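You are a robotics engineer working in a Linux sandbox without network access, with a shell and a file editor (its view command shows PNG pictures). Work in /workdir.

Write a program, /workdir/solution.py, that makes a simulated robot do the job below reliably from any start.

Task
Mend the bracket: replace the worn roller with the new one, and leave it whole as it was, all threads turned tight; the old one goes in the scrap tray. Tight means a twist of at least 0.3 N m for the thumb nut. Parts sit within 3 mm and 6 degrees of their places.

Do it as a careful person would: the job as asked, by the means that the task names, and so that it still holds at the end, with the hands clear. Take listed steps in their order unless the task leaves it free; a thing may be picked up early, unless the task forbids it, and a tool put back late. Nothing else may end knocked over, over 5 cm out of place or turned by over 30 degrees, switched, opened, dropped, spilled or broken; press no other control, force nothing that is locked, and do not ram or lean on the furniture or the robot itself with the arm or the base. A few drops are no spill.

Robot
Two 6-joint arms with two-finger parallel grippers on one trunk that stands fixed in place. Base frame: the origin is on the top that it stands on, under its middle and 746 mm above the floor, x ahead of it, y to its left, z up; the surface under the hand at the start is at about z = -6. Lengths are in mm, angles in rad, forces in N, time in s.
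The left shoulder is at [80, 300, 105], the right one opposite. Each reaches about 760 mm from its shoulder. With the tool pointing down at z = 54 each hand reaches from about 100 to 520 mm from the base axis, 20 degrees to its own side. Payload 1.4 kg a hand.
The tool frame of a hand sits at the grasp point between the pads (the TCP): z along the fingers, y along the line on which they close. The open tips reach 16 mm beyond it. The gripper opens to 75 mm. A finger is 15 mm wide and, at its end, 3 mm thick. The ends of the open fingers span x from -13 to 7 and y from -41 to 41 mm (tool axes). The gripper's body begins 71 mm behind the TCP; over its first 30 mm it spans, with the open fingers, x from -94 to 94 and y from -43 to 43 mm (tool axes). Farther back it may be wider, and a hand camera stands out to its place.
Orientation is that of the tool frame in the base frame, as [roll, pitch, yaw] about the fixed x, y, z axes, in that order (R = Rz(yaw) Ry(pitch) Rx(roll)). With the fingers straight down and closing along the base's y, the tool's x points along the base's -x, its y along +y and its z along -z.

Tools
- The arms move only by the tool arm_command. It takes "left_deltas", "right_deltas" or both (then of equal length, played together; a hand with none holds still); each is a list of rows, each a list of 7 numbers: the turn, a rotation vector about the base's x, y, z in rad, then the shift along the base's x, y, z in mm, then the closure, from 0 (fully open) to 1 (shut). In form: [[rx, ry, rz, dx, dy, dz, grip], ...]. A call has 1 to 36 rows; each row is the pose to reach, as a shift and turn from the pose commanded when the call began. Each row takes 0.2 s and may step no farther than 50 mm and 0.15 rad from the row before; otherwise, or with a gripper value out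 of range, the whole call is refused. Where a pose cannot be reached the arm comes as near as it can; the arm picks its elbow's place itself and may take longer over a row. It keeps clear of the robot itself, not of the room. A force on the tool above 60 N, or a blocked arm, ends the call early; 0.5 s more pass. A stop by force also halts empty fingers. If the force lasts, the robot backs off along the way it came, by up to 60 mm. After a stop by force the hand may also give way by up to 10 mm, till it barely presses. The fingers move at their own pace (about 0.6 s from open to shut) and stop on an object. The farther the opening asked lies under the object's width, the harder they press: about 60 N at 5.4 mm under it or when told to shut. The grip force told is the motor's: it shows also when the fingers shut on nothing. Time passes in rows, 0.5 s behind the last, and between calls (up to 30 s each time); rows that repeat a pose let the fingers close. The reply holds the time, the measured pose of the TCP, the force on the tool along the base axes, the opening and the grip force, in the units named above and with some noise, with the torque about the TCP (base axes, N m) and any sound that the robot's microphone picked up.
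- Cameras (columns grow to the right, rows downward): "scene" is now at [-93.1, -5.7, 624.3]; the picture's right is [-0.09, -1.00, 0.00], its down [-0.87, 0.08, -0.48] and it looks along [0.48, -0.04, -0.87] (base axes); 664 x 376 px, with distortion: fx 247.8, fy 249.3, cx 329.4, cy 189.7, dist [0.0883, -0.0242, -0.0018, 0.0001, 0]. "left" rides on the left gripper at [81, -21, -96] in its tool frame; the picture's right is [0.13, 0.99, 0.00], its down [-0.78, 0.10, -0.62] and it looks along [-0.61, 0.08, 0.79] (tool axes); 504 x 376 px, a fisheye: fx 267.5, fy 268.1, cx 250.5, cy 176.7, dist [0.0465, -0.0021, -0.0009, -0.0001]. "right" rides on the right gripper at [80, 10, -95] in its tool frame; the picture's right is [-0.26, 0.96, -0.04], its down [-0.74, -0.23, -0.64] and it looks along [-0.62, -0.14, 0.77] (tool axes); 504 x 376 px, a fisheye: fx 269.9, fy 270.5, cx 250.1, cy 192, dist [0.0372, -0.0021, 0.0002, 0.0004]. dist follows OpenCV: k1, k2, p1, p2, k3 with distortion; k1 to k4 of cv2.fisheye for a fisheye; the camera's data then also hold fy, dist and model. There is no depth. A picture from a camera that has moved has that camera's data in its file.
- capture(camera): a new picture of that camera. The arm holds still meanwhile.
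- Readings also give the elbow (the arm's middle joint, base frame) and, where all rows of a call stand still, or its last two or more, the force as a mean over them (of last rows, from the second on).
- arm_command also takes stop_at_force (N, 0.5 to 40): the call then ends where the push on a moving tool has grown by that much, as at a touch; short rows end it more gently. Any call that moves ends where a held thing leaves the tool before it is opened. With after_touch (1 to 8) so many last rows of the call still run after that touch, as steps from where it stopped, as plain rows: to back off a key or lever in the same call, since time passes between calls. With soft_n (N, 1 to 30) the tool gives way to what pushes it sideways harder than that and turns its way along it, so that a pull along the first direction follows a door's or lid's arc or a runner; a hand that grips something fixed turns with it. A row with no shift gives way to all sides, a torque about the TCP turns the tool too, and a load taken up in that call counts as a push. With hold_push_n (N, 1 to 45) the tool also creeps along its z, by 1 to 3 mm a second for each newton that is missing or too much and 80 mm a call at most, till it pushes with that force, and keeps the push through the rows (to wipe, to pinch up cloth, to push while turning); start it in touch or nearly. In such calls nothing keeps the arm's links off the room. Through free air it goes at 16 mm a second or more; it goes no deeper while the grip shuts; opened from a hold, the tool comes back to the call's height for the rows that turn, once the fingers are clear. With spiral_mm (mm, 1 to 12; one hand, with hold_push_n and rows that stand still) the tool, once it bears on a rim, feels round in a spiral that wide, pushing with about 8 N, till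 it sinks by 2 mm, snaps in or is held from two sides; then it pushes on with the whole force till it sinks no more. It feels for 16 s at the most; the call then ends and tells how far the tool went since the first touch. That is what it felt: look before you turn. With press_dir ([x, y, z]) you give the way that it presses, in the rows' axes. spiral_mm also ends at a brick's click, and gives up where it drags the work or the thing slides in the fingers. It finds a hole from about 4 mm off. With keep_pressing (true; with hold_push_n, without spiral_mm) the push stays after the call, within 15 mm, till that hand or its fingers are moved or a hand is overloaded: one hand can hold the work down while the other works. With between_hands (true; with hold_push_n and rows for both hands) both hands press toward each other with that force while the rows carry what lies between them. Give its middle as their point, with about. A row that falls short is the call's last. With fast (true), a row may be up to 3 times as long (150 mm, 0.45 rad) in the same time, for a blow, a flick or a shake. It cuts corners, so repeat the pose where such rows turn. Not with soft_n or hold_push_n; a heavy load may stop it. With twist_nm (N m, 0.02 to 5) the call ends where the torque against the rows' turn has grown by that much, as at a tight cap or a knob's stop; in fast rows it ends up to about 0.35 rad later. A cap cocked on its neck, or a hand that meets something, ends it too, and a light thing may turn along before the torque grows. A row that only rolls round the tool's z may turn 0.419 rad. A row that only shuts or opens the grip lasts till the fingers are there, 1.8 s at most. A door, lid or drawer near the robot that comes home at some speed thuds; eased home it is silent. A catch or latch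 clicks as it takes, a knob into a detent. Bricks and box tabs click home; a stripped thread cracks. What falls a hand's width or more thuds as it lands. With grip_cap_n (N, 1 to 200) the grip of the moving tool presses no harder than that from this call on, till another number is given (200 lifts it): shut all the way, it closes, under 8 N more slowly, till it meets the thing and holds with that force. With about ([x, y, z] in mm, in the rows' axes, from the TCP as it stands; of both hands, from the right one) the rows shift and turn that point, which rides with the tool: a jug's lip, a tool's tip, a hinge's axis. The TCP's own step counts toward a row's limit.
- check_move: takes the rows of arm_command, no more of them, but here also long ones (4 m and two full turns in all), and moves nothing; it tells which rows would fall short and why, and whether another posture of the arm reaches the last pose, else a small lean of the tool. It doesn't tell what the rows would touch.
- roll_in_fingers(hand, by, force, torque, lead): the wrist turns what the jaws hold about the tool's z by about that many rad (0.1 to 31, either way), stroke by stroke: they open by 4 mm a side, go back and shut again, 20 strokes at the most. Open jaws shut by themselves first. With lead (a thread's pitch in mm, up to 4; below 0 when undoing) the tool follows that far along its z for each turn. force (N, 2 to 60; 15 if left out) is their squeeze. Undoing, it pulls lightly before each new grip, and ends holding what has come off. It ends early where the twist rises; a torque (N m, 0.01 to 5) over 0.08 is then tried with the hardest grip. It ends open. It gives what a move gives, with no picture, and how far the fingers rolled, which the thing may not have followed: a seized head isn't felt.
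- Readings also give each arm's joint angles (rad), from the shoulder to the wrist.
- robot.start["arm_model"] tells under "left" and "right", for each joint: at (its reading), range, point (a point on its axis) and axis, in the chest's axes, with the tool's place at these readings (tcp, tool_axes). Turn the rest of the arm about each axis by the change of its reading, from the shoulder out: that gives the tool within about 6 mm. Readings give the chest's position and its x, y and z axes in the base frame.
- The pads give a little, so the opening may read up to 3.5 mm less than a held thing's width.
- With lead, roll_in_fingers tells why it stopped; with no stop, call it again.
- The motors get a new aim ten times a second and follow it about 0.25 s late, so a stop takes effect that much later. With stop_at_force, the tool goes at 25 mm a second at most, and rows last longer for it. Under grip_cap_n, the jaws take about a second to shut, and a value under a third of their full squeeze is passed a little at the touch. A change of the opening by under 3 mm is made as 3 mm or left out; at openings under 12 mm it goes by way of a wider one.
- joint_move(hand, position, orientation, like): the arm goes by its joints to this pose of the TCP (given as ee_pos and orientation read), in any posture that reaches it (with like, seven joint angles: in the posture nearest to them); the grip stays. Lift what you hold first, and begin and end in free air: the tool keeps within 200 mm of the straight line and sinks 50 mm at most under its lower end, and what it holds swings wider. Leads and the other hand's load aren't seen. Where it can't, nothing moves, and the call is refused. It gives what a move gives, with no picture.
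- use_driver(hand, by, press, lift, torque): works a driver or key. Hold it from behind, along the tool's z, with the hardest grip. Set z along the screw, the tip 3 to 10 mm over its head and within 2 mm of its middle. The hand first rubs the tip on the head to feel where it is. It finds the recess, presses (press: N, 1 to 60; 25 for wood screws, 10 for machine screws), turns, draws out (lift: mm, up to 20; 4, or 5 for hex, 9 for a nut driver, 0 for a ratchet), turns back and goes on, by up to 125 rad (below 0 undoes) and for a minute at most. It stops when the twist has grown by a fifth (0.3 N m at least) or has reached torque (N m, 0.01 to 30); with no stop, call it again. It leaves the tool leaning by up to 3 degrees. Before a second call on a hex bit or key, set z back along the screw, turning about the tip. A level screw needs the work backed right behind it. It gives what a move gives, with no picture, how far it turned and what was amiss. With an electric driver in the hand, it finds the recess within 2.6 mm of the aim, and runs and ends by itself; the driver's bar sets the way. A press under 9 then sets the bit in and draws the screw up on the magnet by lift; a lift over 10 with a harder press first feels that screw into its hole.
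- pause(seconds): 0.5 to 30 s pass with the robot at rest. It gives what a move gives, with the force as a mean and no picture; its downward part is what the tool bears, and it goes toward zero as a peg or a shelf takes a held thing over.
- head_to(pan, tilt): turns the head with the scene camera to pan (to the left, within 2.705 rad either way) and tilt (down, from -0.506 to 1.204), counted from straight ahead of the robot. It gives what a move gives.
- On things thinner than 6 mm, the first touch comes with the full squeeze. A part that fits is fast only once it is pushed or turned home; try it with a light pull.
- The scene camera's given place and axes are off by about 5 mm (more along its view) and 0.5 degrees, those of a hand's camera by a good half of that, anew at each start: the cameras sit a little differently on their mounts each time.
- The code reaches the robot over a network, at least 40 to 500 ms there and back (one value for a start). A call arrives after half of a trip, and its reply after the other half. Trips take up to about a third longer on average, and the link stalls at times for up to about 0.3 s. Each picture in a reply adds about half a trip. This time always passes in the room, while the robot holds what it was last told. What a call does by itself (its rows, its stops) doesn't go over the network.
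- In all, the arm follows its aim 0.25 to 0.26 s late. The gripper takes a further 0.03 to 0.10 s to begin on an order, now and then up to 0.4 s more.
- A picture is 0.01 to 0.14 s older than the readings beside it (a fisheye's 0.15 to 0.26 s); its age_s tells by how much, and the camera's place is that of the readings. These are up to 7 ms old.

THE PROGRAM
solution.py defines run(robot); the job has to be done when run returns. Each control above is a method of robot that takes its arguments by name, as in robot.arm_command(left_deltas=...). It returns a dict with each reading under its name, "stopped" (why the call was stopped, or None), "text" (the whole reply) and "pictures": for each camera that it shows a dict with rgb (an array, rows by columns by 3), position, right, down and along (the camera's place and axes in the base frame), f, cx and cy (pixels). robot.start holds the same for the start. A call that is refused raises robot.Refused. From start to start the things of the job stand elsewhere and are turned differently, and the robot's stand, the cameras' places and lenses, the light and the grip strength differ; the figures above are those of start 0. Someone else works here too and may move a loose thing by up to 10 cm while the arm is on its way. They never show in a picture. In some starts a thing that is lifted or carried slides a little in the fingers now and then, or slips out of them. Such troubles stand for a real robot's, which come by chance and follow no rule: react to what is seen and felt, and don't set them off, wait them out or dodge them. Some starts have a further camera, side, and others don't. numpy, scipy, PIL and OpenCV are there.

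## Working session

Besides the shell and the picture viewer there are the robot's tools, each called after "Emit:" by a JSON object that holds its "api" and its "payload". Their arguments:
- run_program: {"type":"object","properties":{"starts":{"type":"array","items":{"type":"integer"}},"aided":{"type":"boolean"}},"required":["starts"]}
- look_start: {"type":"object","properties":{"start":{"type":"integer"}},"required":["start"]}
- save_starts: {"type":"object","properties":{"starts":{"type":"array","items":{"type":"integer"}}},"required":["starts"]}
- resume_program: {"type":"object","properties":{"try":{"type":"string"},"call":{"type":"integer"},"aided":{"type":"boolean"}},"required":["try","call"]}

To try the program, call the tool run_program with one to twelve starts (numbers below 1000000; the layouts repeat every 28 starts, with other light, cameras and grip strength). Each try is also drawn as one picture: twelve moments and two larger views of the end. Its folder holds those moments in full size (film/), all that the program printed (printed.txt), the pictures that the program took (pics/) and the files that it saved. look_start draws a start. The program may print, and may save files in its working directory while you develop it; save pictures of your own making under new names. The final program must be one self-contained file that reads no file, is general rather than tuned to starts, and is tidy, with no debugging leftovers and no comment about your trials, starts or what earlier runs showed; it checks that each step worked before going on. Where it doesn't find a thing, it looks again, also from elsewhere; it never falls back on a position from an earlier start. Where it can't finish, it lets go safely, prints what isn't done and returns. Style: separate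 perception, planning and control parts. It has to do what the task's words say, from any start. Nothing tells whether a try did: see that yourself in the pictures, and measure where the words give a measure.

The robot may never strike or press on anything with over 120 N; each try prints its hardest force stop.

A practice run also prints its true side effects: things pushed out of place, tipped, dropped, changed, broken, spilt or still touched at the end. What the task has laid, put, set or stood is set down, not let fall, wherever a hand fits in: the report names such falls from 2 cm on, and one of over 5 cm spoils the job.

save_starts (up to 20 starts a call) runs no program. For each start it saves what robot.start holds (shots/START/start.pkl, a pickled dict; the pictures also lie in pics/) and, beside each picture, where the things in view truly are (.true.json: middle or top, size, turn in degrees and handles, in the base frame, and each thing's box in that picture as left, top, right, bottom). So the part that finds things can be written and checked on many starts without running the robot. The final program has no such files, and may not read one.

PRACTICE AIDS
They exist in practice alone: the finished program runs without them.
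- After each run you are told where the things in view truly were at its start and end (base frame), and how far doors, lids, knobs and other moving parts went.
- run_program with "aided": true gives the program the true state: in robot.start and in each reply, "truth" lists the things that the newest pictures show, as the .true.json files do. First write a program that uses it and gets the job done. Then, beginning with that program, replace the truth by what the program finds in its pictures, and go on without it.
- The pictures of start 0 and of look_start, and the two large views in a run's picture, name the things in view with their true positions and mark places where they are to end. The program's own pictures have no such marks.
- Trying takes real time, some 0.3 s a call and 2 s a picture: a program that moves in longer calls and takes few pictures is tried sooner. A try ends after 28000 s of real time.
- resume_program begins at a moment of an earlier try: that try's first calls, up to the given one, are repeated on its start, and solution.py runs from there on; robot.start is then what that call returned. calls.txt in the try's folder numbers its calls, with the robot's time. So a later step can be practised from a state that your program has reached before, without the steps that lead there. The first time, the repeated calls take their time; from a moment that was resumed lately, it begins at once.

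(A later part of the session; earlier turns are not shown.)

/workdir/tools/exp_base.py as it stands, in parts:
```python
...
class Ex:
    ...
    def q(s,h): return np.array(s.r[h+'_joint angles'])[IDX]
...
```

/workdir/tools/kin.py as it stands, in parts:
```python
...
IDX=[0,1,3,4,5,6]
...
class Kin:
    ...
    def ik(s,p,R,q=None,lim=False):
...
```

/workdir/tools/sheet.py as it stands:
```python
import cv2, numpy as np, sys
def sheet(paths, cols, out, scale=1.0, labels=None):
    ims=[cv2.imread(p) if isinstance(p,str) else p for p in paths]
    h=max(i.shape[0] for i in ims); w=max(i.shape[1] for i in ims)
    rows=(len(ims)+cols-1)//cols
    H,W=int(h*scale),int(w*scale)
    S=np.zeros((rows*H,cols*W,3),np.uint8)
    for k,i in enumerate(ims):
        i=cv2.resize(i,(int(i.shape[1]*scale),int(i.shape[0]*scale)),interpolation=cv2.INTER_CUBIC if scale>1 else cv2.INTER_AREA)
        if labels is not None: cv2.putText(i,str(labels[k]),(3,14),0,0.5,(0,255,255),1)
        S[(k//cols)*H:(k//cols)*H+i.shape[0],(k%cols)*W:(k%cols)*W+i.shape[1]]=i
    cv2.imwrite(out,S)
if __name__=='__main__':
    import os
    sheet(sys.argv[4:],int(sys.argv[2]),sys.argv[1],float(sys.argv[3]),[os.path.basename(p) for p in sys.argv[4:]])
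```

Emit:
{"api": "run_program", "payload": {"starts": [0,4,12,25], "aided": true}}

```text
start 0: the program ran to its end; ended at 168 s after 147 calls; force stops 0; side effects: none; picture: runs/004_start0/film.png
truly, at the start (base frame, mm): bracket plate middle [299.0, -125.0, 46.0], turned -73.0 degrees; new roller middle [335.0, -348.0, 5.0], turned 165.0 degrees; roller middle [325.0, -212.0, 28.0], turned -73.0 degrees; axle brace middle [299.0, -125.0, 68.0], turned -73.0 degrees; idler arm middle [285.0, -78.0, 85.0], turned -73.0 degrees; damping bush middle [273.0, -39.0, 81.0], turned -73.0 degrees; damping bush middle [325.0, -212.0, 81.0], turned -73.0 degrees; retaining ring middle [273.0, -39.0, 44.0], turned -73.0 degrees; retaining ring middle [325.0, -212.0, 44.0], turned -73.0 degrees; thumb nut middle [273.0, -39.0, 95.0], turned 109.0 degrees; thumb nut middle [325.0, -212.0, 95.0], turned -145.0 degrees; worn roller middle [273.0, -39.0, 28.0], turned -73.0 degrees; scrap top [465.0, 181.0, -2.0], turned -81.0 degrees; scrap tray middle [465.0, 181.0, 7.0], turned -81.0 degrees; leaflet middle [590.0, -337.0, 127.0], turned -95.0 degrees
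truly, at the end (base frame, mm): bracket plate middle [299.0, -125.0, 46.0], turned -73.0 degrees; new roller middle [335.0, -348.0, 5.0], turned 165.0 degrees; roller middle [325.0, -212.0, 28.0], turned -73.0 degrees; axle brace middle [299.0, -125.0, 68.0], turned -73.0 degrees; idler arm middle [285.0, -78.0, 85.0], turned -73.0 degrees; damping bush middle [273.0, -39.0, 81.0], turned -73.0 degrees; damping bush middle [325.0, -212.0, 81.0], turned -73.0 degrees; retaining ring middle [273.0, -39.0, 44.0], turned -73.0 degrees; retaining ring middle [325.0, -212.0, 44.0], turned -73.0 degrees; thumb nut middle [273.0, -39.0, 95.0], turned 109.0 degrees; thumb nut middle [325.0, -212.0, 95.0], turned -145.0 degrees; worn roller middle [273.0, -39.0, 28.0], turned -73.0 degrees; scrap top [465.0, 181.0, -2.0], turned -81.0 degrees; scrap tray middle [465.0, 181.0, 7.0], turned -81.0 degrees; leaflet middle [590.0, -337.0, 127.0], turned -95.0 degrees

start 4: the program ran to its end; ended at 133 s after 147 calls; force stops 0; side effects: none; picture: runs/004_start4/film.png
truly, at the start (base frame, mm): bracket plate middle [274.0, -145.0, 51.0], turned -50.0 degrees; new roller middle [273.0, -332.0, 10.0], turned 176.0 degrees; roller middle [332.0, -214.0, 33.0], turned -50.0 degrees; axle brace middle [274.0, -145.0, 73.0], turned -50.0 degrees; idler arm middle [242.0, -107.0, 90.0], turned -50.0 degrees; damping bush middle [216.0, -75.0, 86.0], turned -50.0 degrees; damping bush middle [332.0, -214.0, 86.0], turned -50.0 degrees; retaining ring middle [216.0, -75.0, 49.0], turned -50.0 degrees; retaining ring middle [332.0, -214.0, 49.0], turned -50.0 degrees; thumb nut middle [216.0, -75.0, 99.0], turned -50.0 degrees; thumb nut middle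 [332.0, -214.0, 100.0], turned -50.0 degrees; worn roller middle [216.0, -75.0, 33.0], turned -50.0 degrees; scrap top [452.0, 222.0, 3.0], turned -96.0 degrees; scrap tray middle [452.0, 222.0, 13.0], turned -96.0 degrees; leaflet middle [634.0, -85.0, 128.0], turned -90.0 degrees
truly, at the end (base frame, mm): bracket plate middle [274.0, -145.0, 51.0], turned -50.0 degrees; new roller middle [273.0, -332.0, 10.0], turned 176.0 degrees; roller middle [332.0, -214.0, 33.0], turned -50.0 degrees; axle brace middle [274.0, -145.0, 73.0], turned -50.0 degrees; idler arm middle [242.0, -107.0, 90.0], turned -50.0 degrees; damping bush middle [216.0, -75.0, 86.0], turned -50.0 degrees; damping bush middle [332.0, -214.0, 86.0], turned -50.0 degrees; retaining ring middle [216.0, -75.0, 49.0], turned -50.0 degrees; retaining ring middle [332.0, -214.0, 49.0], turned -50.0 degrees; thumb nut middle [216.0, -75.0, 99.0], turned -50.0 degrees; thumb nut middle [332.0, -214.0, 100.0], turned -50.0 degrees; worn roller middle [216.0, -75.0, 33.0], turned -50.0 degrees; scrap top [452.0, 222.0, 3.0], turned -96.0 degrees; scrap tray middle [452.0, 222.0, 13.0], turned -96.0 degrees; leaflet middle [634.0, -85.0, 128.0], turned -90.0 degrees

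start 12: the program ran to its end; ended at 180 s after 147 calls; force stops 0; side effects: none; picture: runs/004_start12/film.png
truly, at the start (base frame, mm): bracket plate middle [330.0, -195.0, 47.0], turned -71.0 degrees; new roller middle [348.0, -445.0, 6.0], turned -167.0 degrees; roller middle [359.0, -281.0, 29.0], turned -71.0 degrees; axle brace middle [330.0, -195.0, 70.0], turned -71.0 degrees; idler arm middle [314.0, -147.0, 87.0], turned -71.0 degrees; damping bush middle [300.0, -108.0, 83.0], turned -71.0 degrees; damping bush middle [359.0, -281.0, 83.0], turned -71.0 degrees; retaining ring middle [300.0, -108.0, 45.0], turned -71.0 degrees; retaining ring middle [359.0, -281.0, 45.0], turned -71.0 degrees; thumb nut middle [300.0, -108.0, 98.0], turned 15.0 degrees; thumb nut middle [359.0, -281.0, 98.0], turned 167.0 degrees; worn roller middle [300.0, -108.0, 29.0], turned -71.0 degrees; scrap top [476.0, 155.0, -1.0], turned -111.0 degrees; scrap tray middle [476.0, 155.0, 9.0], turned -111.0 degrees; leaflet middle [635.0, -314.0, 127.0], turned -104.0 degrees
truly, at the end (base frame, mm): bracket plate middle [330.0, -195.0, 47.0], turned -71.0 degrees; new roller middle [348.0, -445.0, 6.0], turned -167.0 degrees; roller middle [359.0, -281.0, 29.0], turned -71.0 degrees; axle brace middle [330.0, -195.0, 70.0], turned -71.0 degrees; idler arm middle [314.0, -147.0, 87.0], turned -71.0 degrees; damping bush middle [300.0, -108.0, 83.0], turned -71.0 degrees; damping bush middle [359.0, -281.0, 83.0], turned -71.0 degrees; retaining ring middle [300.0, -108.0, 45.0], turned -71.0 degrees; retaining ring middle [359.0, -281.0, 45.0], turned -71.0 degrees; thumb nut middle [300.0, -108.0, 98.0], turned 15.0 degrees; thumb nut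 middle [359.0, -281.0, 98.0], turned 167.0 degrees; worn roller middle [300.0, -108.0, 29.0], turned -71.0 degrees; scrap top [476.0, 155.0, -1.0], turned -111.0 degrees; scrap tray middle [476.0, 155.0, 9.0], turned -111.0 degrees; leaflet middle [635.0, -314.0, 127.0], turned -104.0 degrees

start 25: the program ran to its end; ended at 158 s after 147 calls; force stops 0; side effects: none; picture: runs/004_start25/film.png
truly, at the start (base frame, mm): bracket plate middle [276.0, -200.0, 45.0], turned -79.0 degrees; new roller middle [384.0, -472.0, 4.0], turned 36.0 degrees; roller middle [294.0, -289.0, 27.0], turned -79.0 degrees; axle brace middle [276.0, -200.0, 67.0], turned -79.0 degrees; idler arm middle [267.0, -151.0, 85.0], turned -79.0 degrees; damping bush middle [294.0, -289.0, 80.0], turned -79.0 degrees; retaining ring middle [259.0, -111.0, 43.0], turned -79.0 degrees; retaining ring middle [294.0, -289.0, 43.0], turned -79.0 degrees; thumb nut middle [259.0, -111.0, 94.0], turned -79.0 degrees; thumb nut middle [294.0, -289.0, 95.0], turned -133.0 degrees; worn roller middle [259.0, -111.0, 27.0], turned -79.0 degrees; scrap top [532.0, 156.0, -3.0], turned -114.0 degrees; scrap tray middle [532.0, 156.0, 7.0], turned -114.0 degrees; leaflet middle [666.0, -280.0, 119.0], turned -98.0 degrees
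truly, at the end (base frame, mm): bracket plate middle [276.0, -200.0, 45.0], turned -79.0 degrees; new roller middle [384.0, -472.0, 4.0], turned 36.0 degrees; roller middle [294.0, -289.0, 27.0], turned -79.0 degrees; axle brace middle [276.0, -200.0, 67.0], turned -79.0 degrees; idler arm middle [267.0, -151.0, 85.0], turned -79.0 degrees; damping bush middle [259.0, -111.0, 80.0], turned -79.0 degrees; damping bush middle [294.0, -289.0, 80.0], turned -79.0 degrees; retaining ring middle [259.0, -111.0, 43.0], turned -79.0 degrees; retaining ring middle [294.0, -289.0, 43.0], turned -79.0 degrees; thumb nut middle [259.0, -111.0, 94.0], turned -79.0 degrees; thumb nut middle [294.0, -289.0, 95.0], turned -133.0 degrees; worn roller middle [259.0, -111.0, 27.0], turned -79.0 degrees; scrap top [532.0, 156.0, -3.0], turned -114.0 degrees; scrap tray middle [532.0, 156.0, 7.0], turned -114.0 degrees; leaflet middle [666.0, -280.0, 119.0], turned -98.0 degrees
```

```bash
ls /workdir/runs
```

```text
003_start0
004_start0
004_start12
004_start25
004_start4
```

Emit:
{"api": "save_starts", "payload": {"starts": [28,29,30,31,37,46,51,56,58,65,74,79,84,86,107,135]}}

```text
shots/28: start.pkl, pics/000_scene.true.json, pics/000_right.true.json, pics/000_left.true.json, pics/000_side.true.json
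shots/29: start.pkl, pics/000_scene.true.json, pics/000_right.true.json, pics/000_left.true.json, pics/000_side.true.json
shots/30: start.pkl, pics/000_scene.true.json, pics/000_right.true.json, pics/000_left.true.json, pics/000_side.true.json
shots/31: start.pkl, pics/000_scene.true.json, pics/000_right.true.json, pics/000_left.true.json, pics/000_side.true.json
shots/37: start.pkl, pics/000_scene.true.json, pics/000_right.true.json, pics/000_left.true.json, pics/000_side.true.json
shots/46: start.pkl, pics/000_scene.true.json, pics/000_right.true.json, pics/000_left.true.json, pics/000_side.true.json
shots/51: start.pkl, pics/000_scene.true.json, pics/000_right.true.json, pics/000_left.true.json, pics/000_side.true.json
shots/56: start.pkl, pics/000_scene.true.json, pics/000_right.true.json, pics/000_left.true.json, pics/000_side.true.json
shots/58: start.pkl, pics/000_scene.true.json, pics/000_right.true.json, pics/000_left.true.json, pics/000_side.true.json
shots/65: start.pkl, pics/000_scene.true.json, pics/000_right.true.json, pics/000_left.true.json, pics/000_side.true.json
shots/74: start.pkl, pics/000_scene.true.json, pics/000_right.true.json, pics/000_left.true.json, pics/000_side.true.json
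shots/79: start.pkl, pics/000_scene.true.json, pics/000_right.true.json, pics/000_left.true.json, pics/000_side.true.json
shots/84: start.pkl, pics/000_scene.true.json, pics/000_right.true.json, pics/000_left.true.json, pics/000_side.true.json
shots/86: start.pkl, pics/000_scene.true.json, pics/000_right.true.json, pics/000_left.true.json, pics/000_side.true.json
shots/107: start.pkl, pics/000_scene.true.json, pics/000_right.true.json, pics/000_left.true.json
shots/135: start.pkl, pics/000_scene.true.json, pics/000_right.true.json, pics/000_left.true.json, pics/000_side.true.json
```

```bash
cd /workdir; cat > tools/truth.py <<'EOF'
import json,glob,numpy as np
def things(i):
    T={}
    for f in glob.glob(f'/workdir/shots/{i}/pics/*.true.json'):
        for t in json.load(open(f))['things']: T[t['name']]=t
    return T
EOF
python3 - <<'EOF'
import sys; sys.path.insert(0,'tools')
from truth import *
for i in [0,28,56,84,1,29,2,30,58,86,3,31,9,37,65,18,46,74,23,51,79,107,135]:
    T=things(i); s=f'{i:3d} '
    for n in ['bracket plate','idler arm','worn roller','new roller','scrap tray','leaflet']:
        if n in T: s+=f"{n[:5]} {[int(x) for x in T[n]['centre']]} "
    print(s,T['bracket plate']['yaw'],T['bracket plate']['size'][0],T['new roller']['tilt'] if 'new roller' in T else None)
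from kin import *
import pickle
np.set_printoptions(precision=1,suppress=True,linewidth=200)
st,log=pickle.load(open('runs/004_start0/log.pkl','rb'))
K=Kin(st,'right')
for l in log[:90]:
    if l[0]=='go':
        p,R=l[2]; r=l[3]; q=np.array(r['right_joint angles'])[IDX]; qc,_=K.ik(p,R,q.copy())
        print(p,np.array(r['right_ee_pos'])-p,(q*1000),(q-qc)*1000,np.array(r['right_ft_force']),r['right_opening'])
EOF
```

```text
  0 brack [299, -125, 46] idler [285, -78, 85] worn  [273, -39, 28] new r [335, -348, 5] scrap [465, 181, 7] leafl [590, -337, 127]  -73.0 285.0 0
 28 brack [299, -125, 46] idler [285, -78, 85] worn  [273, -39, 28] new r [335, -348, 5] scrap [465, 181, 7] leafl [590, -337, 127]  -73.0 285.0 0
 56 brack [299, -125, 46] idler [285, -78, 85] worn  [273, -39, 28] new r [335, -348, 5] scrap [465, 181, 7] leafl [590, -337, 127]  -73.0 285.0 0
 84 brack [299, -125, 46] idler [285, -78, 85] worn  [273, -39, 28] new r [335, -348, 5] scrap [465, 181, 7] leafl [590, -337, 127]  -73.0 285.0 0
  1 brack [321, -100, 49] idler [298, -57, 87] worn  [279, -21, 31] new r [439, -414, 9] scrap [508, 250, 11] leafl [692, -180, 139]  -62.0 279.0 0
 29 brack [321, -100, 49] idler [298, -57, 87] worn  [279, -21, 31] new r [439, -414, 9] scrap [508, 250, 11] leafl [692, -180, 139]  -62.0 279.0 0
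  2 brack [199, -149, 48] idler [183, -103, 86] worn  [170, -66, 31] new r [486, -287, 8] scrap [384, 288, 11] leafl [572, -8, 129]  -71.0 278.0 0
 30 brack [199, -149, 48] idler [183, -103, 86] worn  [170, -66, 31] new r [486, -287, 8] scrap [384, 288, 11] leafl [572, -8, 129]  -71.0 278.0 0
 58 brack [199, -149, 48] idler [183, -103, 86] worn  [170, -66, 31] new r [486, -287, 8] scrap [384, 288, 11] leafl [572, -8, 129]  -71.0 278.0 0
 86 brack [199, -149, 48] idler [183, -103, 86] worn  [170, -66, 31] new r [486, -287, 8] scrap [384, 288, 11] leafl [572, -8, 129]  -71.0 278.0 0
  3 brack [349, -181, 47] idler [309, -151, 87] worn  [276, -126, 29] new r [448, -408, 6] scrap [454, 196, 9] leafl [663, -222, 121]  -37.0 287.0 0
 31 brack [349, -181, 47] idler [309, -151, 87] worn  [276, -126, 29] new r [448, -408, 6] scrap [454, 196, 9] leafl [663, -222, 121]  -37.0 287.0 0
  9 brack [383, -80, 54] idler [375, -29, 96] worn  [368, 13, 36] new r [352, -424, 12] scrap [494, 228, 14] leafl [709, -84, 137]  -80.0 300.0 0
 37 brack [383, -80, 54] idler [375, -29, 96] worn  [368, 13, 36] new r [352, -424, 12] scrap [494, 228, 14] leafl [709, -84, 137]  -80.0 300.0 0
 65 brack [383, -80, 54] idler [375, -29, 96] worn  [368, 13, 36] new r [352, -424, 12] scrap [494, 228, 14] leafl [709, -84, 137]  -80.0 300.0 0
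 18 brack [391, -235, 50] idler [365, -189, 92] worn  [344, -152, 32] new r [692, -365, 8] scrap [235, 182, 10] leafl [541, 32, 133]  -61.0 299.0 0
 46 brack [391, -235, 50] idler [365, -189, 92] worn  [344, -152, 32] new r [692, -365, 8] scrap [235, 182, 10] leafl [541, 32, 133]  -61.0 299.0 0
 74 brack [391, -235, 50] idler [365, -189, 92] worn  [344, -152, 32] new r [692, -365, 8] scrap [235, 182, 10] leafl [541, 32, 133]  -61.0 299.0 0
 23 brack [415, 70, 50] idler [432, 118, 90] worn  [447, 157, 32] new r [554, -207, 9] scrap [426, 345, 11] leafl [749, -103, 121]  -110.0 291.0 0
 51 brack [415, 70, 50] idler [432, 118, 90] worn  [447, 157, 32] new r [554, -207, 9] scrap [426, 345, 11]  -110.0 291.0 0
 79 brack [415, 70, 50] idler [432, 118, 90] worn  [447, 157, 32] new r [554, -207, 9] scrap [426, 345, 11]  -110.0 291.0 0
107 brack [415, 70, 50] idler [432, 118, 90] worn  [447, 157, 32] new r [554, -207, 9] scrap [426, 345, 11]  -110.0 291.0 0
135 brack [415, 70, 50] idler [432, 118, 90] worn  [447, 157, 32] new r [554, -207, 9] scrap [426, 345, 11] leafl [749, -103, 121]  -110.0 291.0 0
[ 390. -297.  145.] [ 1.1  0.3 -1.6] [   9.  415. 1250. 1480. 1569.    9.] [ 1.   7.7 -3.1 -1.2 -1.7  0.9] [-0.6  0.6 -0.2] 75.0
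[ 299.  -125.5  145. ] [-1.3 -0.7 -0.8] [ 630.  257. 1459. 1426. 1567.    2.] [-0.7 -7.1 13.  -5.4 -3.7  1.9] [-0.8 -0.6 -1.2] 75.0
[ 299.  -125.5  145. ] [-1.4 -0.7 -0.8] [ 630.  257. 1459. 1426. 1567.    0.] [-0.7 -7.1 13.  -5.4 -3.7 -0.1] [-0.3 -0.6 -0.1] 56.0
[ 299.  -125.5  145. ] [-1.5 -0.6 -0.8] [ 630.  257. 1459. 1426. 1567.    2.] [-0.7 -7.1 13.  -5.4 -3.7  1.9] [-0.1 -0.3  0. ] 38.0
[ 299.  -125.5  145. ] [-1.5 -0.5 -0.8] [ 630.  257. 1459. 1426. 1567.    2.] [-0.7 -7.1 13.  -5.4 -3.7  1.9] [0.3 0.3 0.3] 26.0
[ 299.  -125.5  145. ] [-1.4 -0.6 -0.8] [ 630.  257. 1459. 1426. 1567.    0.] [-0.7 -7.1 13.  -5.4 -3.7 -0.1] [ 0.1 -0.5  1.3] 15.0
[ 299.  -125.5  145. ] [-1.5 -0.5 -0.8] [ 630.  257. 1459. 1426. 1567.    0.] [-0.7 -7.1 13.  -5.4 -3.7 -0.1] [0.9 1.1 0. ] 0.0
[ 299.  -125.5  145. ] [-1.2 -0.8 -0.8] [ 630.  257. 1459. 1426. 1567.   -2.] [-0.7 -7.1 13.  -5.4 -3.7 -2.1] [ 0.1 -0.2  0.3] 75.0
[ 300.  -125.5  145. ] [-1.9 -0.3 -0.7] [ 630.  258. 1456. 1426. 1567.   -2.] [ 1.1 -9.4 14.1 -6.3 -3.7 -0.3] [-1.  -1.1 -0.6] 75.0
[ 301.  -125.5  145. ] [-1.4 -0.7 -0.2] [ 627.  262. 1450. 1428. 1567.   -3.] [-0.2 -8.6 12.3 -5.2 -3.7  0.4] [-1.2 -0.4 -1. ] 75.0
[ 302.  -125.5  145. ] [-1.1 -0.2 -0.1] [ 625.  267. 1442. 1429. 1567.   -5.] [-0.5 -6.9  8.6 -5.2 -3.7  0.1] [ 0.3 -0.5  0.7] 75.0
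[ 303.  -125.5  145. ] [-1.  -0.2  0.4] [ 623.  272. 1435. 1433. 1567.   -7.] [-0.8 -5.2  5.8 -2.1 -3.7 -0.2] [-1.5 -0.9 -0.6] 75.0
[ 304.  -125.5  145. ] [-1.9  0.   0.1] [ 623.  272. 1435. 1431. 1567.   -5.] [ 0.9 -8.5 10.  -5.1 -3.7  3.5] [-0.4 -0.4  0.6] 75.0
[ 305.  -125.5  145. ] [-1.6  0.   0.4] [ 621.  278. 1428. 1435. 1567.   -7.] [ 0.6 -5.8  7.3 -2.1 -3.7  3.2] [-0.7 -0.4 -0.2] 75.0
[ 304.  -125.5  145. ] [-0.6  0.   0.4] [ 621.  278. 1428. 1435. 1567.   -7.] [-1.1 -2.6  3.1 -1.1 -3.7  1.5] [-0.3 -0.1  0.1] 75.0
[ 303.  -125.5  145. ] [0.2 0.3 0.5] [ 623.  276. 1428. 1435. 1567.   -7.] [-0.8 -1.3 -1.1 -0.2 -3.7 -0.2] [-0.1 -0.4  0.9] 75.0
[ 302.  -125.5  145. ] [-0.5  0.5 -1.4] [ 627.  278. 1435. 1433. 1567.   -7.] [ 1.5  4.1  1.6 -1.2 -3.7 -1.9] [ 0.1 -1.5 -1.2] 75.0
[ 301.  -125.5  145. ] [ 0.5  0.  -1.3] [ 625.  276. 1436. 1433. 1567.   -7.] [-2.2  5.3 -1.6 -0.3 -3.7 -3.6] [1.2 0.4 0.4] 75.0
[ 300.  -125.5  145. ] [ 1.4  0.1 -1.3] [ 625.  276. 1436. 1433. 1567.   -7.] [-3.9  8.6 -5.8  0.7 -3.7 -5.3] [ 0.8 -0.2 -0.1] 75.0
[ 299.  -125.5  145. ] [ 1.  -0.4 -0.8] [ 627.  271. 1442. 1433. 1567.   -3.] [-3.7  6.9 -4.   1.5 -3.7 -3.1] [2.  0.9 0.7] 75.0
[ 298.  -125.5  145. ] [ 1.  -0.6 -0.8] [ 628.  267. 1447. 1433. 1567.   -3.] [-4.4  6.1 -3.1  2.4 -3.7 -4.8] [1.3 0.9 0.7] 75.0
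[ 297.  -125.5  145. ] [ 0.7 -0.8 -0.7] [ 630.  262. 1452. 1431. 1567.    0.] [-4.1  4.4 -2.2  1.3 -3.7 -3.6] [ 0.8 -0.4  0.5] 75.0
[ 296.  -125.5  145. ] [ 0.4 -0.7 -0.2] [ 632.  257. 1457. 1431. 1567.    2.] [-3.9  2.6 -1.3  2.2 -3.7 -3.3] [ 1.4 -0.2  0.6] 75.0
[ 295.  -125.5  145. ] [ 1.5 -0.7 -0.2] [ 632.  257. 1457. 1431. 1567.    2.] [-5.7  5.8 -5.4  3.  -3.7 -5.1] [0.9 1.3 0.2] 75.0
[ 297.  -125.5  145. ] [-0.1 -1.  -0.7] [ 630.  257. 1457. 1429. 1567.    2.] [-4.2 -0.6  2.8 -0.7 -3.7 -1.6] [-0.6  0.  -1.1] 75.0
[ 299.  -125.5  145. ] [-1.2 -0.7  0. ] [ 628.  260. 1452. 1429. 1567.    0.] [-2.7 -4.1  6.  -2.4 -3.7 -0.1] [-0.4 -0.3 -0.4] 75.0
[ 299.  -124.5  145. ] [-0.8 -0.4  0.5] [ 632.  262. 1447. 1431. 1567.    2.] [-1.  -4.5  4.1 -1.1 -3.7 -0.5] [-2.1 -2.4 -1.8] 75.0
[ 299.  -123.5  145. ] [-0.4 -1.4  1. ] [ 630.  262. 1445. 1433. 1567.    2.] [-5.4 -6.9  5.1  0.3 -3.7 -2.8] [-0.4 -1.9 -0.9] 75.0
[ 299.  -122.5  145. ] [-0.3 -1.7  0.5] [ 634.  265. 1443. 1433. 1567.    3.] [-3.8 -6.3  6.2 -0.4 -3.7 -4.2] [-0.9 -0.8  0.3] 75.0
[ 299.  -121.5  145. ] [-0.6 -1.1  0.7] [ 637.  269. 1436. 1435. 1567.    7.] [-3.1 -4.7  2.3  0.9 -3.7 -2.5] [-1.5 -2.  -1.3] 75.0
[ 299.  -120.5  145. ] [-0.8 -1.3  0. ] [ 639.  271. 1438. 1433. 1567.    9.] [-3.5 -5.1  7.4 -1.8 -3.7 -2.9] [-0.8  0.3 -0.8] 75.0
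[ 299.  -119.5  145. ] [ 0.  -1.7  0.4] [ 639.  274. 1431. 1435. 1567.    9.] [-5.8 -4.6  3.5 -0.5 -3.7 -5.2] [-0.8 -0.6 -0.5] 75.0
[ 299.  -120.5  145. ] [ 0.  -0.7  0.4] [ 639.  274. 1431. 1435. 1567.    9.] [-3.5 -2.2  0.4  0.2 -3.7 -2.9] [ 0.6 -0.4 -1.2] 75.0
[ 299.  -121.5  145. ] [0.2 0.1 0.5] [ 639.  274. 1431. 1435. 1567.    9.] [-1.1  0.2 -2.7  0.8 -3.7 -0.5] [ 0.4  0.4 -0.5] 75.0
[ 299.  -122.5  145. ] [ 0.1  0.5 -0.1] [ 637.  274. 1435. 1435. 1567.    9.] [-0.8  2.6 -1.7  1.5 -3.7  1.8] [ 0.3  0.6 -0.6] 75.0
[ 299.  -123.5  145. ] [ 0.2  0.2 -0.4] [ 634.  274. 1436. 1435. 1567.    7.] [-1.4  5.1 -3.8  2.2 -3.7  2.2] [ 0.1  1.1 -0.9] 75.0
[ 299.  -124.5  145. ] [-0.2  0.7 -0.5] [ 634.  271. 1440. 1435. 1567.    3.] [ 1.   4.5 -2.9  2.9 -3.7  0.5] [0.6 1.4 0.5] 75.0
[ 299.  -125.5  145. ] [-0.4  0.6 -0.3] [ 630.  267. 1443. 1435. 1567.    2.] [-0.7  2.8 -2.9  3.5 -3.7  1.9] [0.8 0.8 0. ] 75.0
[ 299.  -126.5  145. ] [-0.1  0.2 -1.4] [ 627.  267. 1449. 1431. 1567.   -2.] [-1.3  5.2  0.   0.2 -3.7  0.3] [0.7 0.3 0.4] 75.0
[ 299.  -127.5  145. ] [-0.2  0.9 -1.3] [ 627.  265. 1450. 1431. 1567.   -3.] [ 1.1  5.6 -2.   0.8 -3.7  1.7] [0.1 0.7 0.2] 75.0
[ 299.  -128.5  145. ] [-0.4  0.8 -0.9] [ 625.  262. 1454. 1431. 1567.   -5.] [ 1.5  4.9 -1.   1.4 -3.7  2.1] [0.4 0.7 0.4] 75.0
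[ 299.  -129.5  145. ] [-0.8  0.3 -0.4] [ 621.  257. 1459. 1431. 1567.   -9.] [-0.1  2.3  1.1  2.1 -3.7  0.5] [2.4 1.3 1.4] 75.0
[ 299.  -127.5  145. ] [-1.  -0.2 -0.2] [ 625.  257. 1456. 1431. 1567.   -5.] [-0.9 -2.4  4.   0.8 -3.7 -0.3] [-0.8 -0.8  0.4] 75.0
[ 299.  -125.5  145. ] [-1.  -0.8  0.1] [ 628.  260. 1452. 1431. 1567.   -2.] [-2.7 -4.1  6.  -0.4 -3.7 -2.1] [ 0.6 -0.6 -1.4] 75.0
[ 299.  -125.5  146. ] [-0.1 -0.8  0.5] [ 627.  260. 1443. 1435. 1567.   -2.] [-3.7 -4.5  1.5 -0.5 -3.7 -2.1] [-0.2  0.2  0.1] 75.0
[ 299.  -125.5  147. ] [-0.3 -1.3  0.8] [ 627.  260. 1440. 1440. 1567.   -2.] [-3.7 -5.   3.1  0.4 -3.7 -2.1] [-0.7  0.1 -0.4] 75.0
[ 299.  -125.5  148. ] [-0.4 -0.9 -0.3] [ 628.  260. 1440. 1440. 1567.   -2.] [-2.7 -5.4  7.6 -3.7 -3.7 -2.1] [-0.8 -0.3  0.3] 75.0
[ 299.  -125.5  149. ] [-0.3 -1.3  0.3] [ 627.  260. 1433. 1445. 1567.   -2.] [-3.7 -5.9  5.2 -2.9 -3.7 -2.1] [ 0.9 -0.6 -1. ] 75.0
[ 299.  -125.5  150. ] [-0.1 -0.6  0.5] [ 628.  262. 1426. 1450. 1567.   -2.] [-2.7 -4.4  2.9 -2.  -3.7 -2.1] [-0.6  0.5 -0.4] 75.0
[ 299.  -125.5  151. ] [ 0.  -0.9  0.5] [ 627.  262. 1422. 1454. 1567.   -2.] [-3.7 -4.9  3.5 -2.1 -3.7 -2.1] [-1.4  0.3  0. ] 75.0
[ 299.  -125.5  150. ] [ 0.2 -0.7  1.3] [ 627.  262. 1422. 1454. 1567.   -2.] [-3.7 -4.4 -1.1  2.  -3.7 -2.1] [-0.1 -0.6 -0.2] 75.0
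[ 299.  -125.5  149. ] [-0.1 -0.1  1.3] [ 628.  264. 1426. 1449. 1567.   -2.] [-2.7 -1.9 -1.7  1.1 -3.7 -2.1] [-0.7  0.3  0.1] 75.0
[ 299.  -125.5  148. ] [ 0.  -0.8  0.9] [ 627.  264. 1431. 1445. 1567.   -2.] [-3.7 -1.4 -1.3  1.2 -3.7 -2.1] [-0.5 -1.3  0.8] 75.0
[ 299.  -125.5  147. ] [-0.5 -0.7  0.4] [ 628.  262. 1436. 1442. 1567.   -2.] [-2.7 -3.  -0.9  2.3 -3.7 -2.1] [0.8 0.6 1.6] 75.0
[ 299.  -125.5  146. ] [-0.3 -0.8  0.4] [ 627.  262. 1443. 1436. 1567.   -2.] [-3.7 -2.6  1.6  0.4 -3.7 -2.1] [ 0.2 -0.2  0.7] 75.0
[ 299.  -125.5  145. ] [-0.2 -0.4  1.3] [ 628.  264. 1443. 1435. 1567.   -2.] [-2.7 -0.1 -2.9  3.5 -3.7 -2.1] [ 0.9  0.  -0.1] 75.0
[ 299.  -125.5  144. ] [-0.1 -0.8  0.8] [ 627.  262. 1449. 1429. 1567.   -2.] [-3.7 -1.7 -1.5  1.6 -3.7 -2.1] [ 0.3 -0.1  0.9] 75.0
[ 299.  -125.5  143. ] [ 0.  -0.6  1.6] [ 627.  262. 1450. 1429. 1567.   -2.] [-3.7 -1.4 -4.9  5.7 -3.7 -2.1] [0.6 0.  0. ] 75.0
[ 299.  -125.5  142. ] [ 0.  -0.1  0.6] [ 628.  262. 1457. 1421. 1567.   -2.] [-2.7 -1.  -2.4  1.8 -3.7 -2.1] [1.  0.3 1.6] 75.0
[ 299.  -125.5  141. ] [ 0.1 -0.4  1.7] [ 628.  262. 1457. 1421. 1567.   -2.] [-2.7 -0.6 -6.8  5.9 -3.7 -2.1] [ 0.4  0.7 -0.6] 75.0
[ 299.  -125.5  143. ] [ 0.3 -0.8 -0.1] [ 627.  264. 1457. 1422. 1567.   -2.] [-3.7  0.6  2.1 -1.3 -3.7 -2.1] [-1.1 -1.2 -1.4] 75.0
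[ 299.  -125.5  145. ] [-0.4 -0.9 -1.1] [ 627.  264. 1452. 1428. 1567.   -2.] [-3.7 -0.1  6.  -3.4 -3.7 -2.1] [-1.5 -1.  -0.6] 75.0
[293.1 -80.  170.9] [ 0.7 -0.3 -0.1] [ 883.   68. 1581. 1253. 1606. -939.] [-1.   4.4 -4.3  1.5  4.7  8.3] [-0.3  0.9  0.9] 75.0
[ 333.2 -187.4  170. ] [-1.1 -0.2 -0.4] [  541.    96.  1546.  1471.  1574. -1349.] [ 2.2 -3.   3.3  0.9 -1.1  0.1] [-2.  -1.4 -1.6] 75.0
```

```bash
cd /workdir; python3 - <<'EOF'
import sys; sys.path.insert(0,'tools')
from sheet import sheet
from kin import *
import cv2,pickle
np.set_printoptions(precision=1,suppress=True,linewidth=200)
I=[]
for n in (0,4,12,25):
    st,log=pickle.load(open(f'runs/004_start{n}/log.pkl','rb'))
    K=Kin(st,'right'); D=[];E=[]
    for l in log:
        if l[0]=='go':
            p,R=l[2]; r=l[3]; q=np.array(r['right_joint angles'])[IDX]; qc,_=K.ik(p,R,q.copy()); D.append((q-qc)*1000); E.append(np.array(r['right_ee_pos'])-p)
    print(n,np.mean(D,0),np.std(D,0),np.abs(D).max(0),np.mean(E,0),np.std(E,0))
    C=[cv2.rotate(l[2]['rgb'][:,:,::-1],cv2.ROTATE_180) for l in log if l[0]=='cap']
    I+=[C[3],C[5],C[30]]
sheet(I,3,'view/a.png',1.25)
EOF
```

```text
0 [-1.5 -1.6  2.1 -0.2 -2.3 -0.7] [2.1 4.7 5.5 3.2 2.5 3. ] [ 5.9  9.8 14.1  7.9  6.2  8.3] [-0.3 -0.4 -0. ] [0.7 0.6 0.8]
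4 [-1.1  1.9 -1.8  2.2  1.6 -0.3] [2.9 3.9 4.6 3.1 1.8 2.8] [ 7.2 10.3 12.1 11.3  6.2 10. ] [ 0.3 -0.5 -0. ] [0.7 0.8 0.6]
12 [-1.8 -0.1  0.7  0.6 -1.  -3. ] [1.9 4.2 4.4 3.4 1.7 3.5] [ 5.2 12.3 17.1 10.7  5.2  8.9] [-0.2 -0.5  0. ] [0.6 0.6 0.7]
25 [-1.8 -0.8  2.3 -0.4 -1.2 -0.4] [3.4 3.7 4.9 2.9 2.2 3.6] [ 8.7  8.  11.8  7.9  7.8  8.9] [-0.2 -0.3 -0.3] [0.7 0.8 0.7]
```

View /workdir/view/a.png

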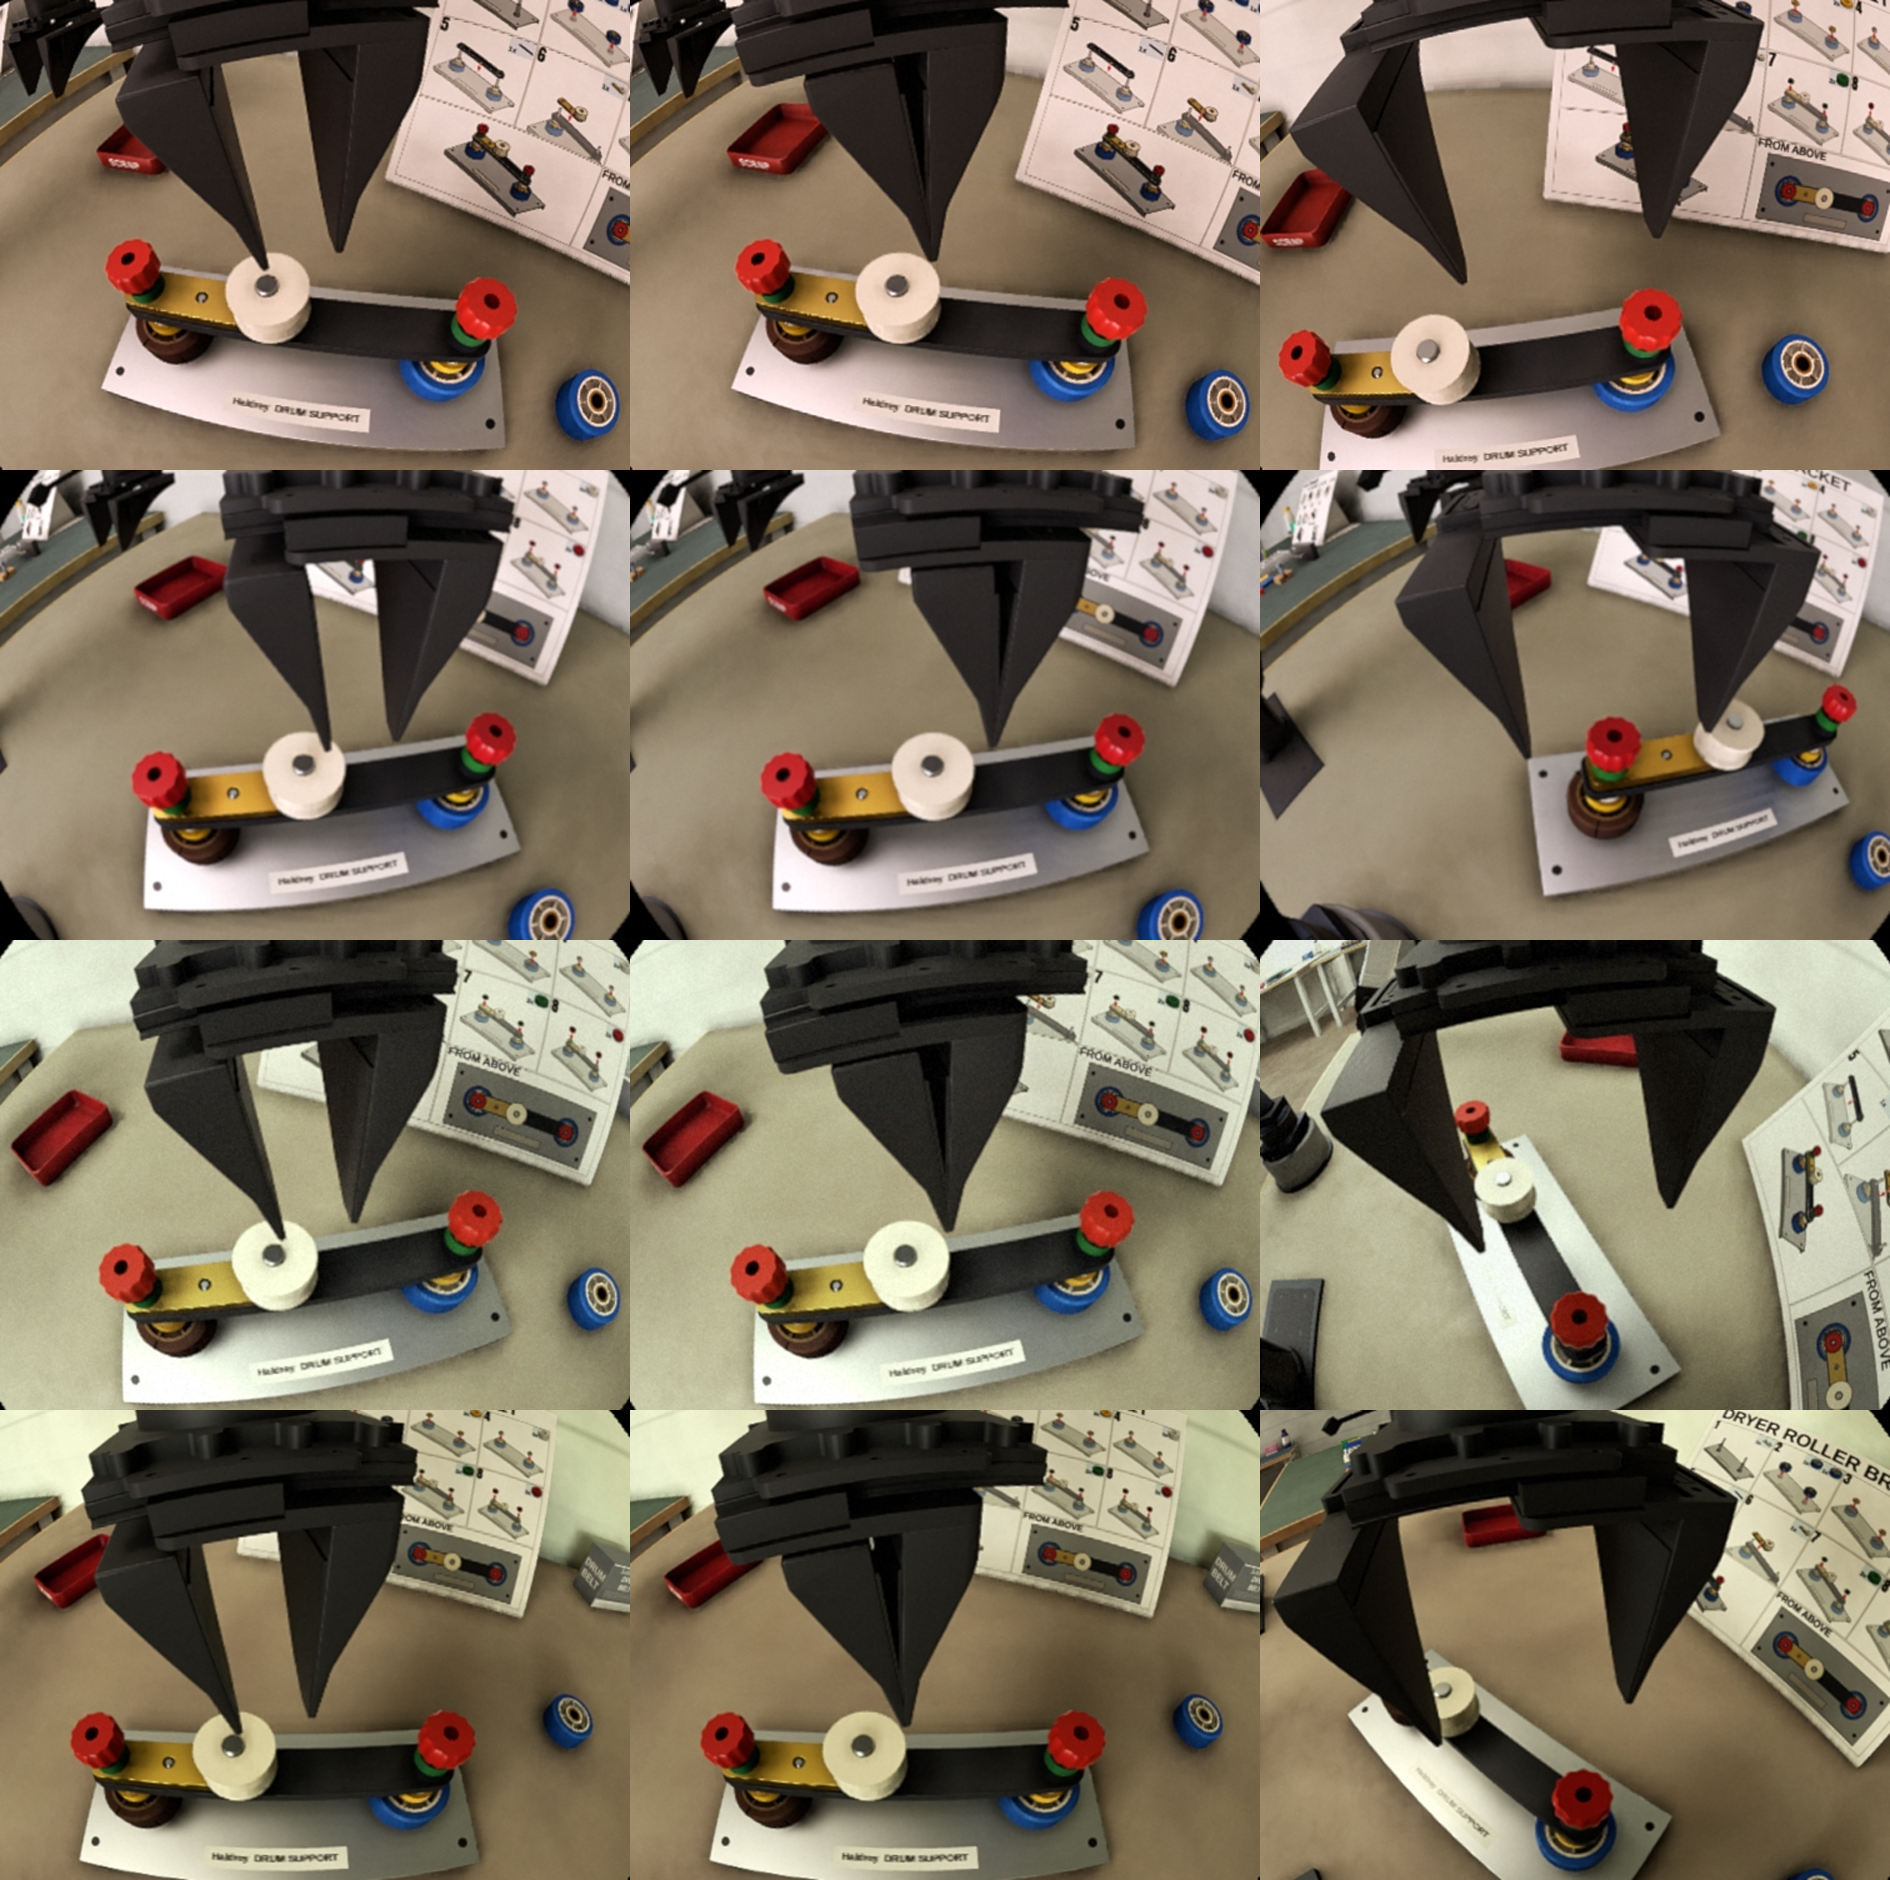

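```bash
cd /workdir; cat > tools/cam.py <<'EOF'
import numpy as np, cv2
from scipy.spatial.transform import Rotation as Rot
class Lens:
    def __init__(s,pic):
        s.f=np.array([pic['f'],pic.get('fy',pic['f'])],float); s.c=np.array([pic['cx'],pic['cy']],float)
        s.fish=pic.get('model')=='fisheye'; s.k=np.zeros(5); d=pic.get('dist')
        if d is not None: s.k[:len(d)]=d
    def project(s,P):
        P=np.asarray(P,float); k=s.k
        if s.fish:
            r=np.hypot(P[...,0],P[...,1])+1e-9; t=np.arctan2(r,P[...,2]); t2=t*t
            d=t*(1+t2*(k[0]+t2*(k[1]+t2*(k[2]+t2*k[3]))))
            return P[...,:2]*(d/r)[...,None]*s.f+s.c
        z=np.maximum(P[...,2],1e-3); x=P[...,0]/z; y=P[...,1]/z; r2=np.minimum(x*x+y*y,3.2)
        g=1+r2*(k[0]+r2*(k[1]+r2*k[4]))
        return np.stack([x*g+2*k[2]*x*y+k[3]*(r2+2*x*x),y*g+k[2]*(r2+2*y*y)+2*k[3]*x*y],-1)*s.f+s.c
    def rays(s,uv):
        m=(np.asarray(uv,float)-s.c)/s.f; k=s.k
        if s.fish:
            d=np.linalg.norm(m,axis=-1)+1e-9; t=d.copy()
            for _ in range(8):
                t2=t*t; t=d/(1+t2*(k[0]+t2*(k[1]+t2*(k[2]+t2*k[3]))))
            return np.concatenate([m*(np.sin(t)/d)[...,None],np.cos(t)[...,None]],-1)
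        P=np.concatenate([m,np.ones(m.shape[:-1]+(1,))],-1)
        for _ in range(12): P[...,:2]-=0.8*(s.project(P)-uv)/s.f
        return P/np.linalg.norm(P,axis=-1,keepdims=True)
def campose(pic):
    T=np.eye(4); T[:3,:3]=Rot.from_matrix(np.array([pic['right'],pic['down'],pic['along']]).T).as_matrix(); T[:3,3]=pic['position']; return T
def toolpose(r,h):
    T=np.eye(4); T[:3,:3]=Rot.from_euler('xyz',r[h+'_orientation']).as_matrix(); T[:3,3]=r[h+'_ee_pos']; return T
def tf(T,P): return np.asarray(P)@T[:3,:3].T+T[:3,3]
inv=np.linalg.inv
EOF
python3 - <<'EOF'
import sys; sys.path.insert(0,'tools')
from sheet import sheet
from cam import *
import pickle
I=[]
for n,h in [(0,'right'),(0,'left'),(4,'right'),(5,'left'),(7,'left'),(9,'left')]:
    d=pickle.load(open(f'shots/{n}/start.pkl','rb')); pic=d['pictures'][h]; L=Lens(pic)
    M=inv(toolpose(d,h))@campose(pic); print(n,h,M[:3,3].round(1))
    for sg in (1,-1):
        X,Z=np.meshgrid(np.arange(-65,25,0.25),np.arange(-80,25,0.25))
        uv=L.project(tf(inv(M),np.stack([X,X*0+sg*37.5,Z],-1))).astype(np.float32)
        im=cv2.remap(pic['rgb'][:,:,::-1],uv[...,0],uv[...,1],cv2.INTER_CUBIC)
        im=(255*np.clip(im/140.,0,1)**0.6).astype(np.uint8)
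        for x in range(-60,25,10):
            for z in range(-80,25,10): cv2.circle(im,((x+65)*4,(z+80)*4),2 if (x,z)==(0,0) else 1,(0,0,255) if (x,z)==(0,0) else (0,255,255),-1)
        I.append(im)
sheet(I,4,'view/a.png',1)
EOF
```

```text
0 right [ 80.3  11.1 -94.2]
0 left [ 80.9 -22.2 -95.8]
4 right [ 80.5  23.2 -96.9]
5 left [ 84.3 -15.9 -99.5]
7 left [ 83.3 -16.  -93.8]
9 left [ 77.2 -19.8 -94.4]
```

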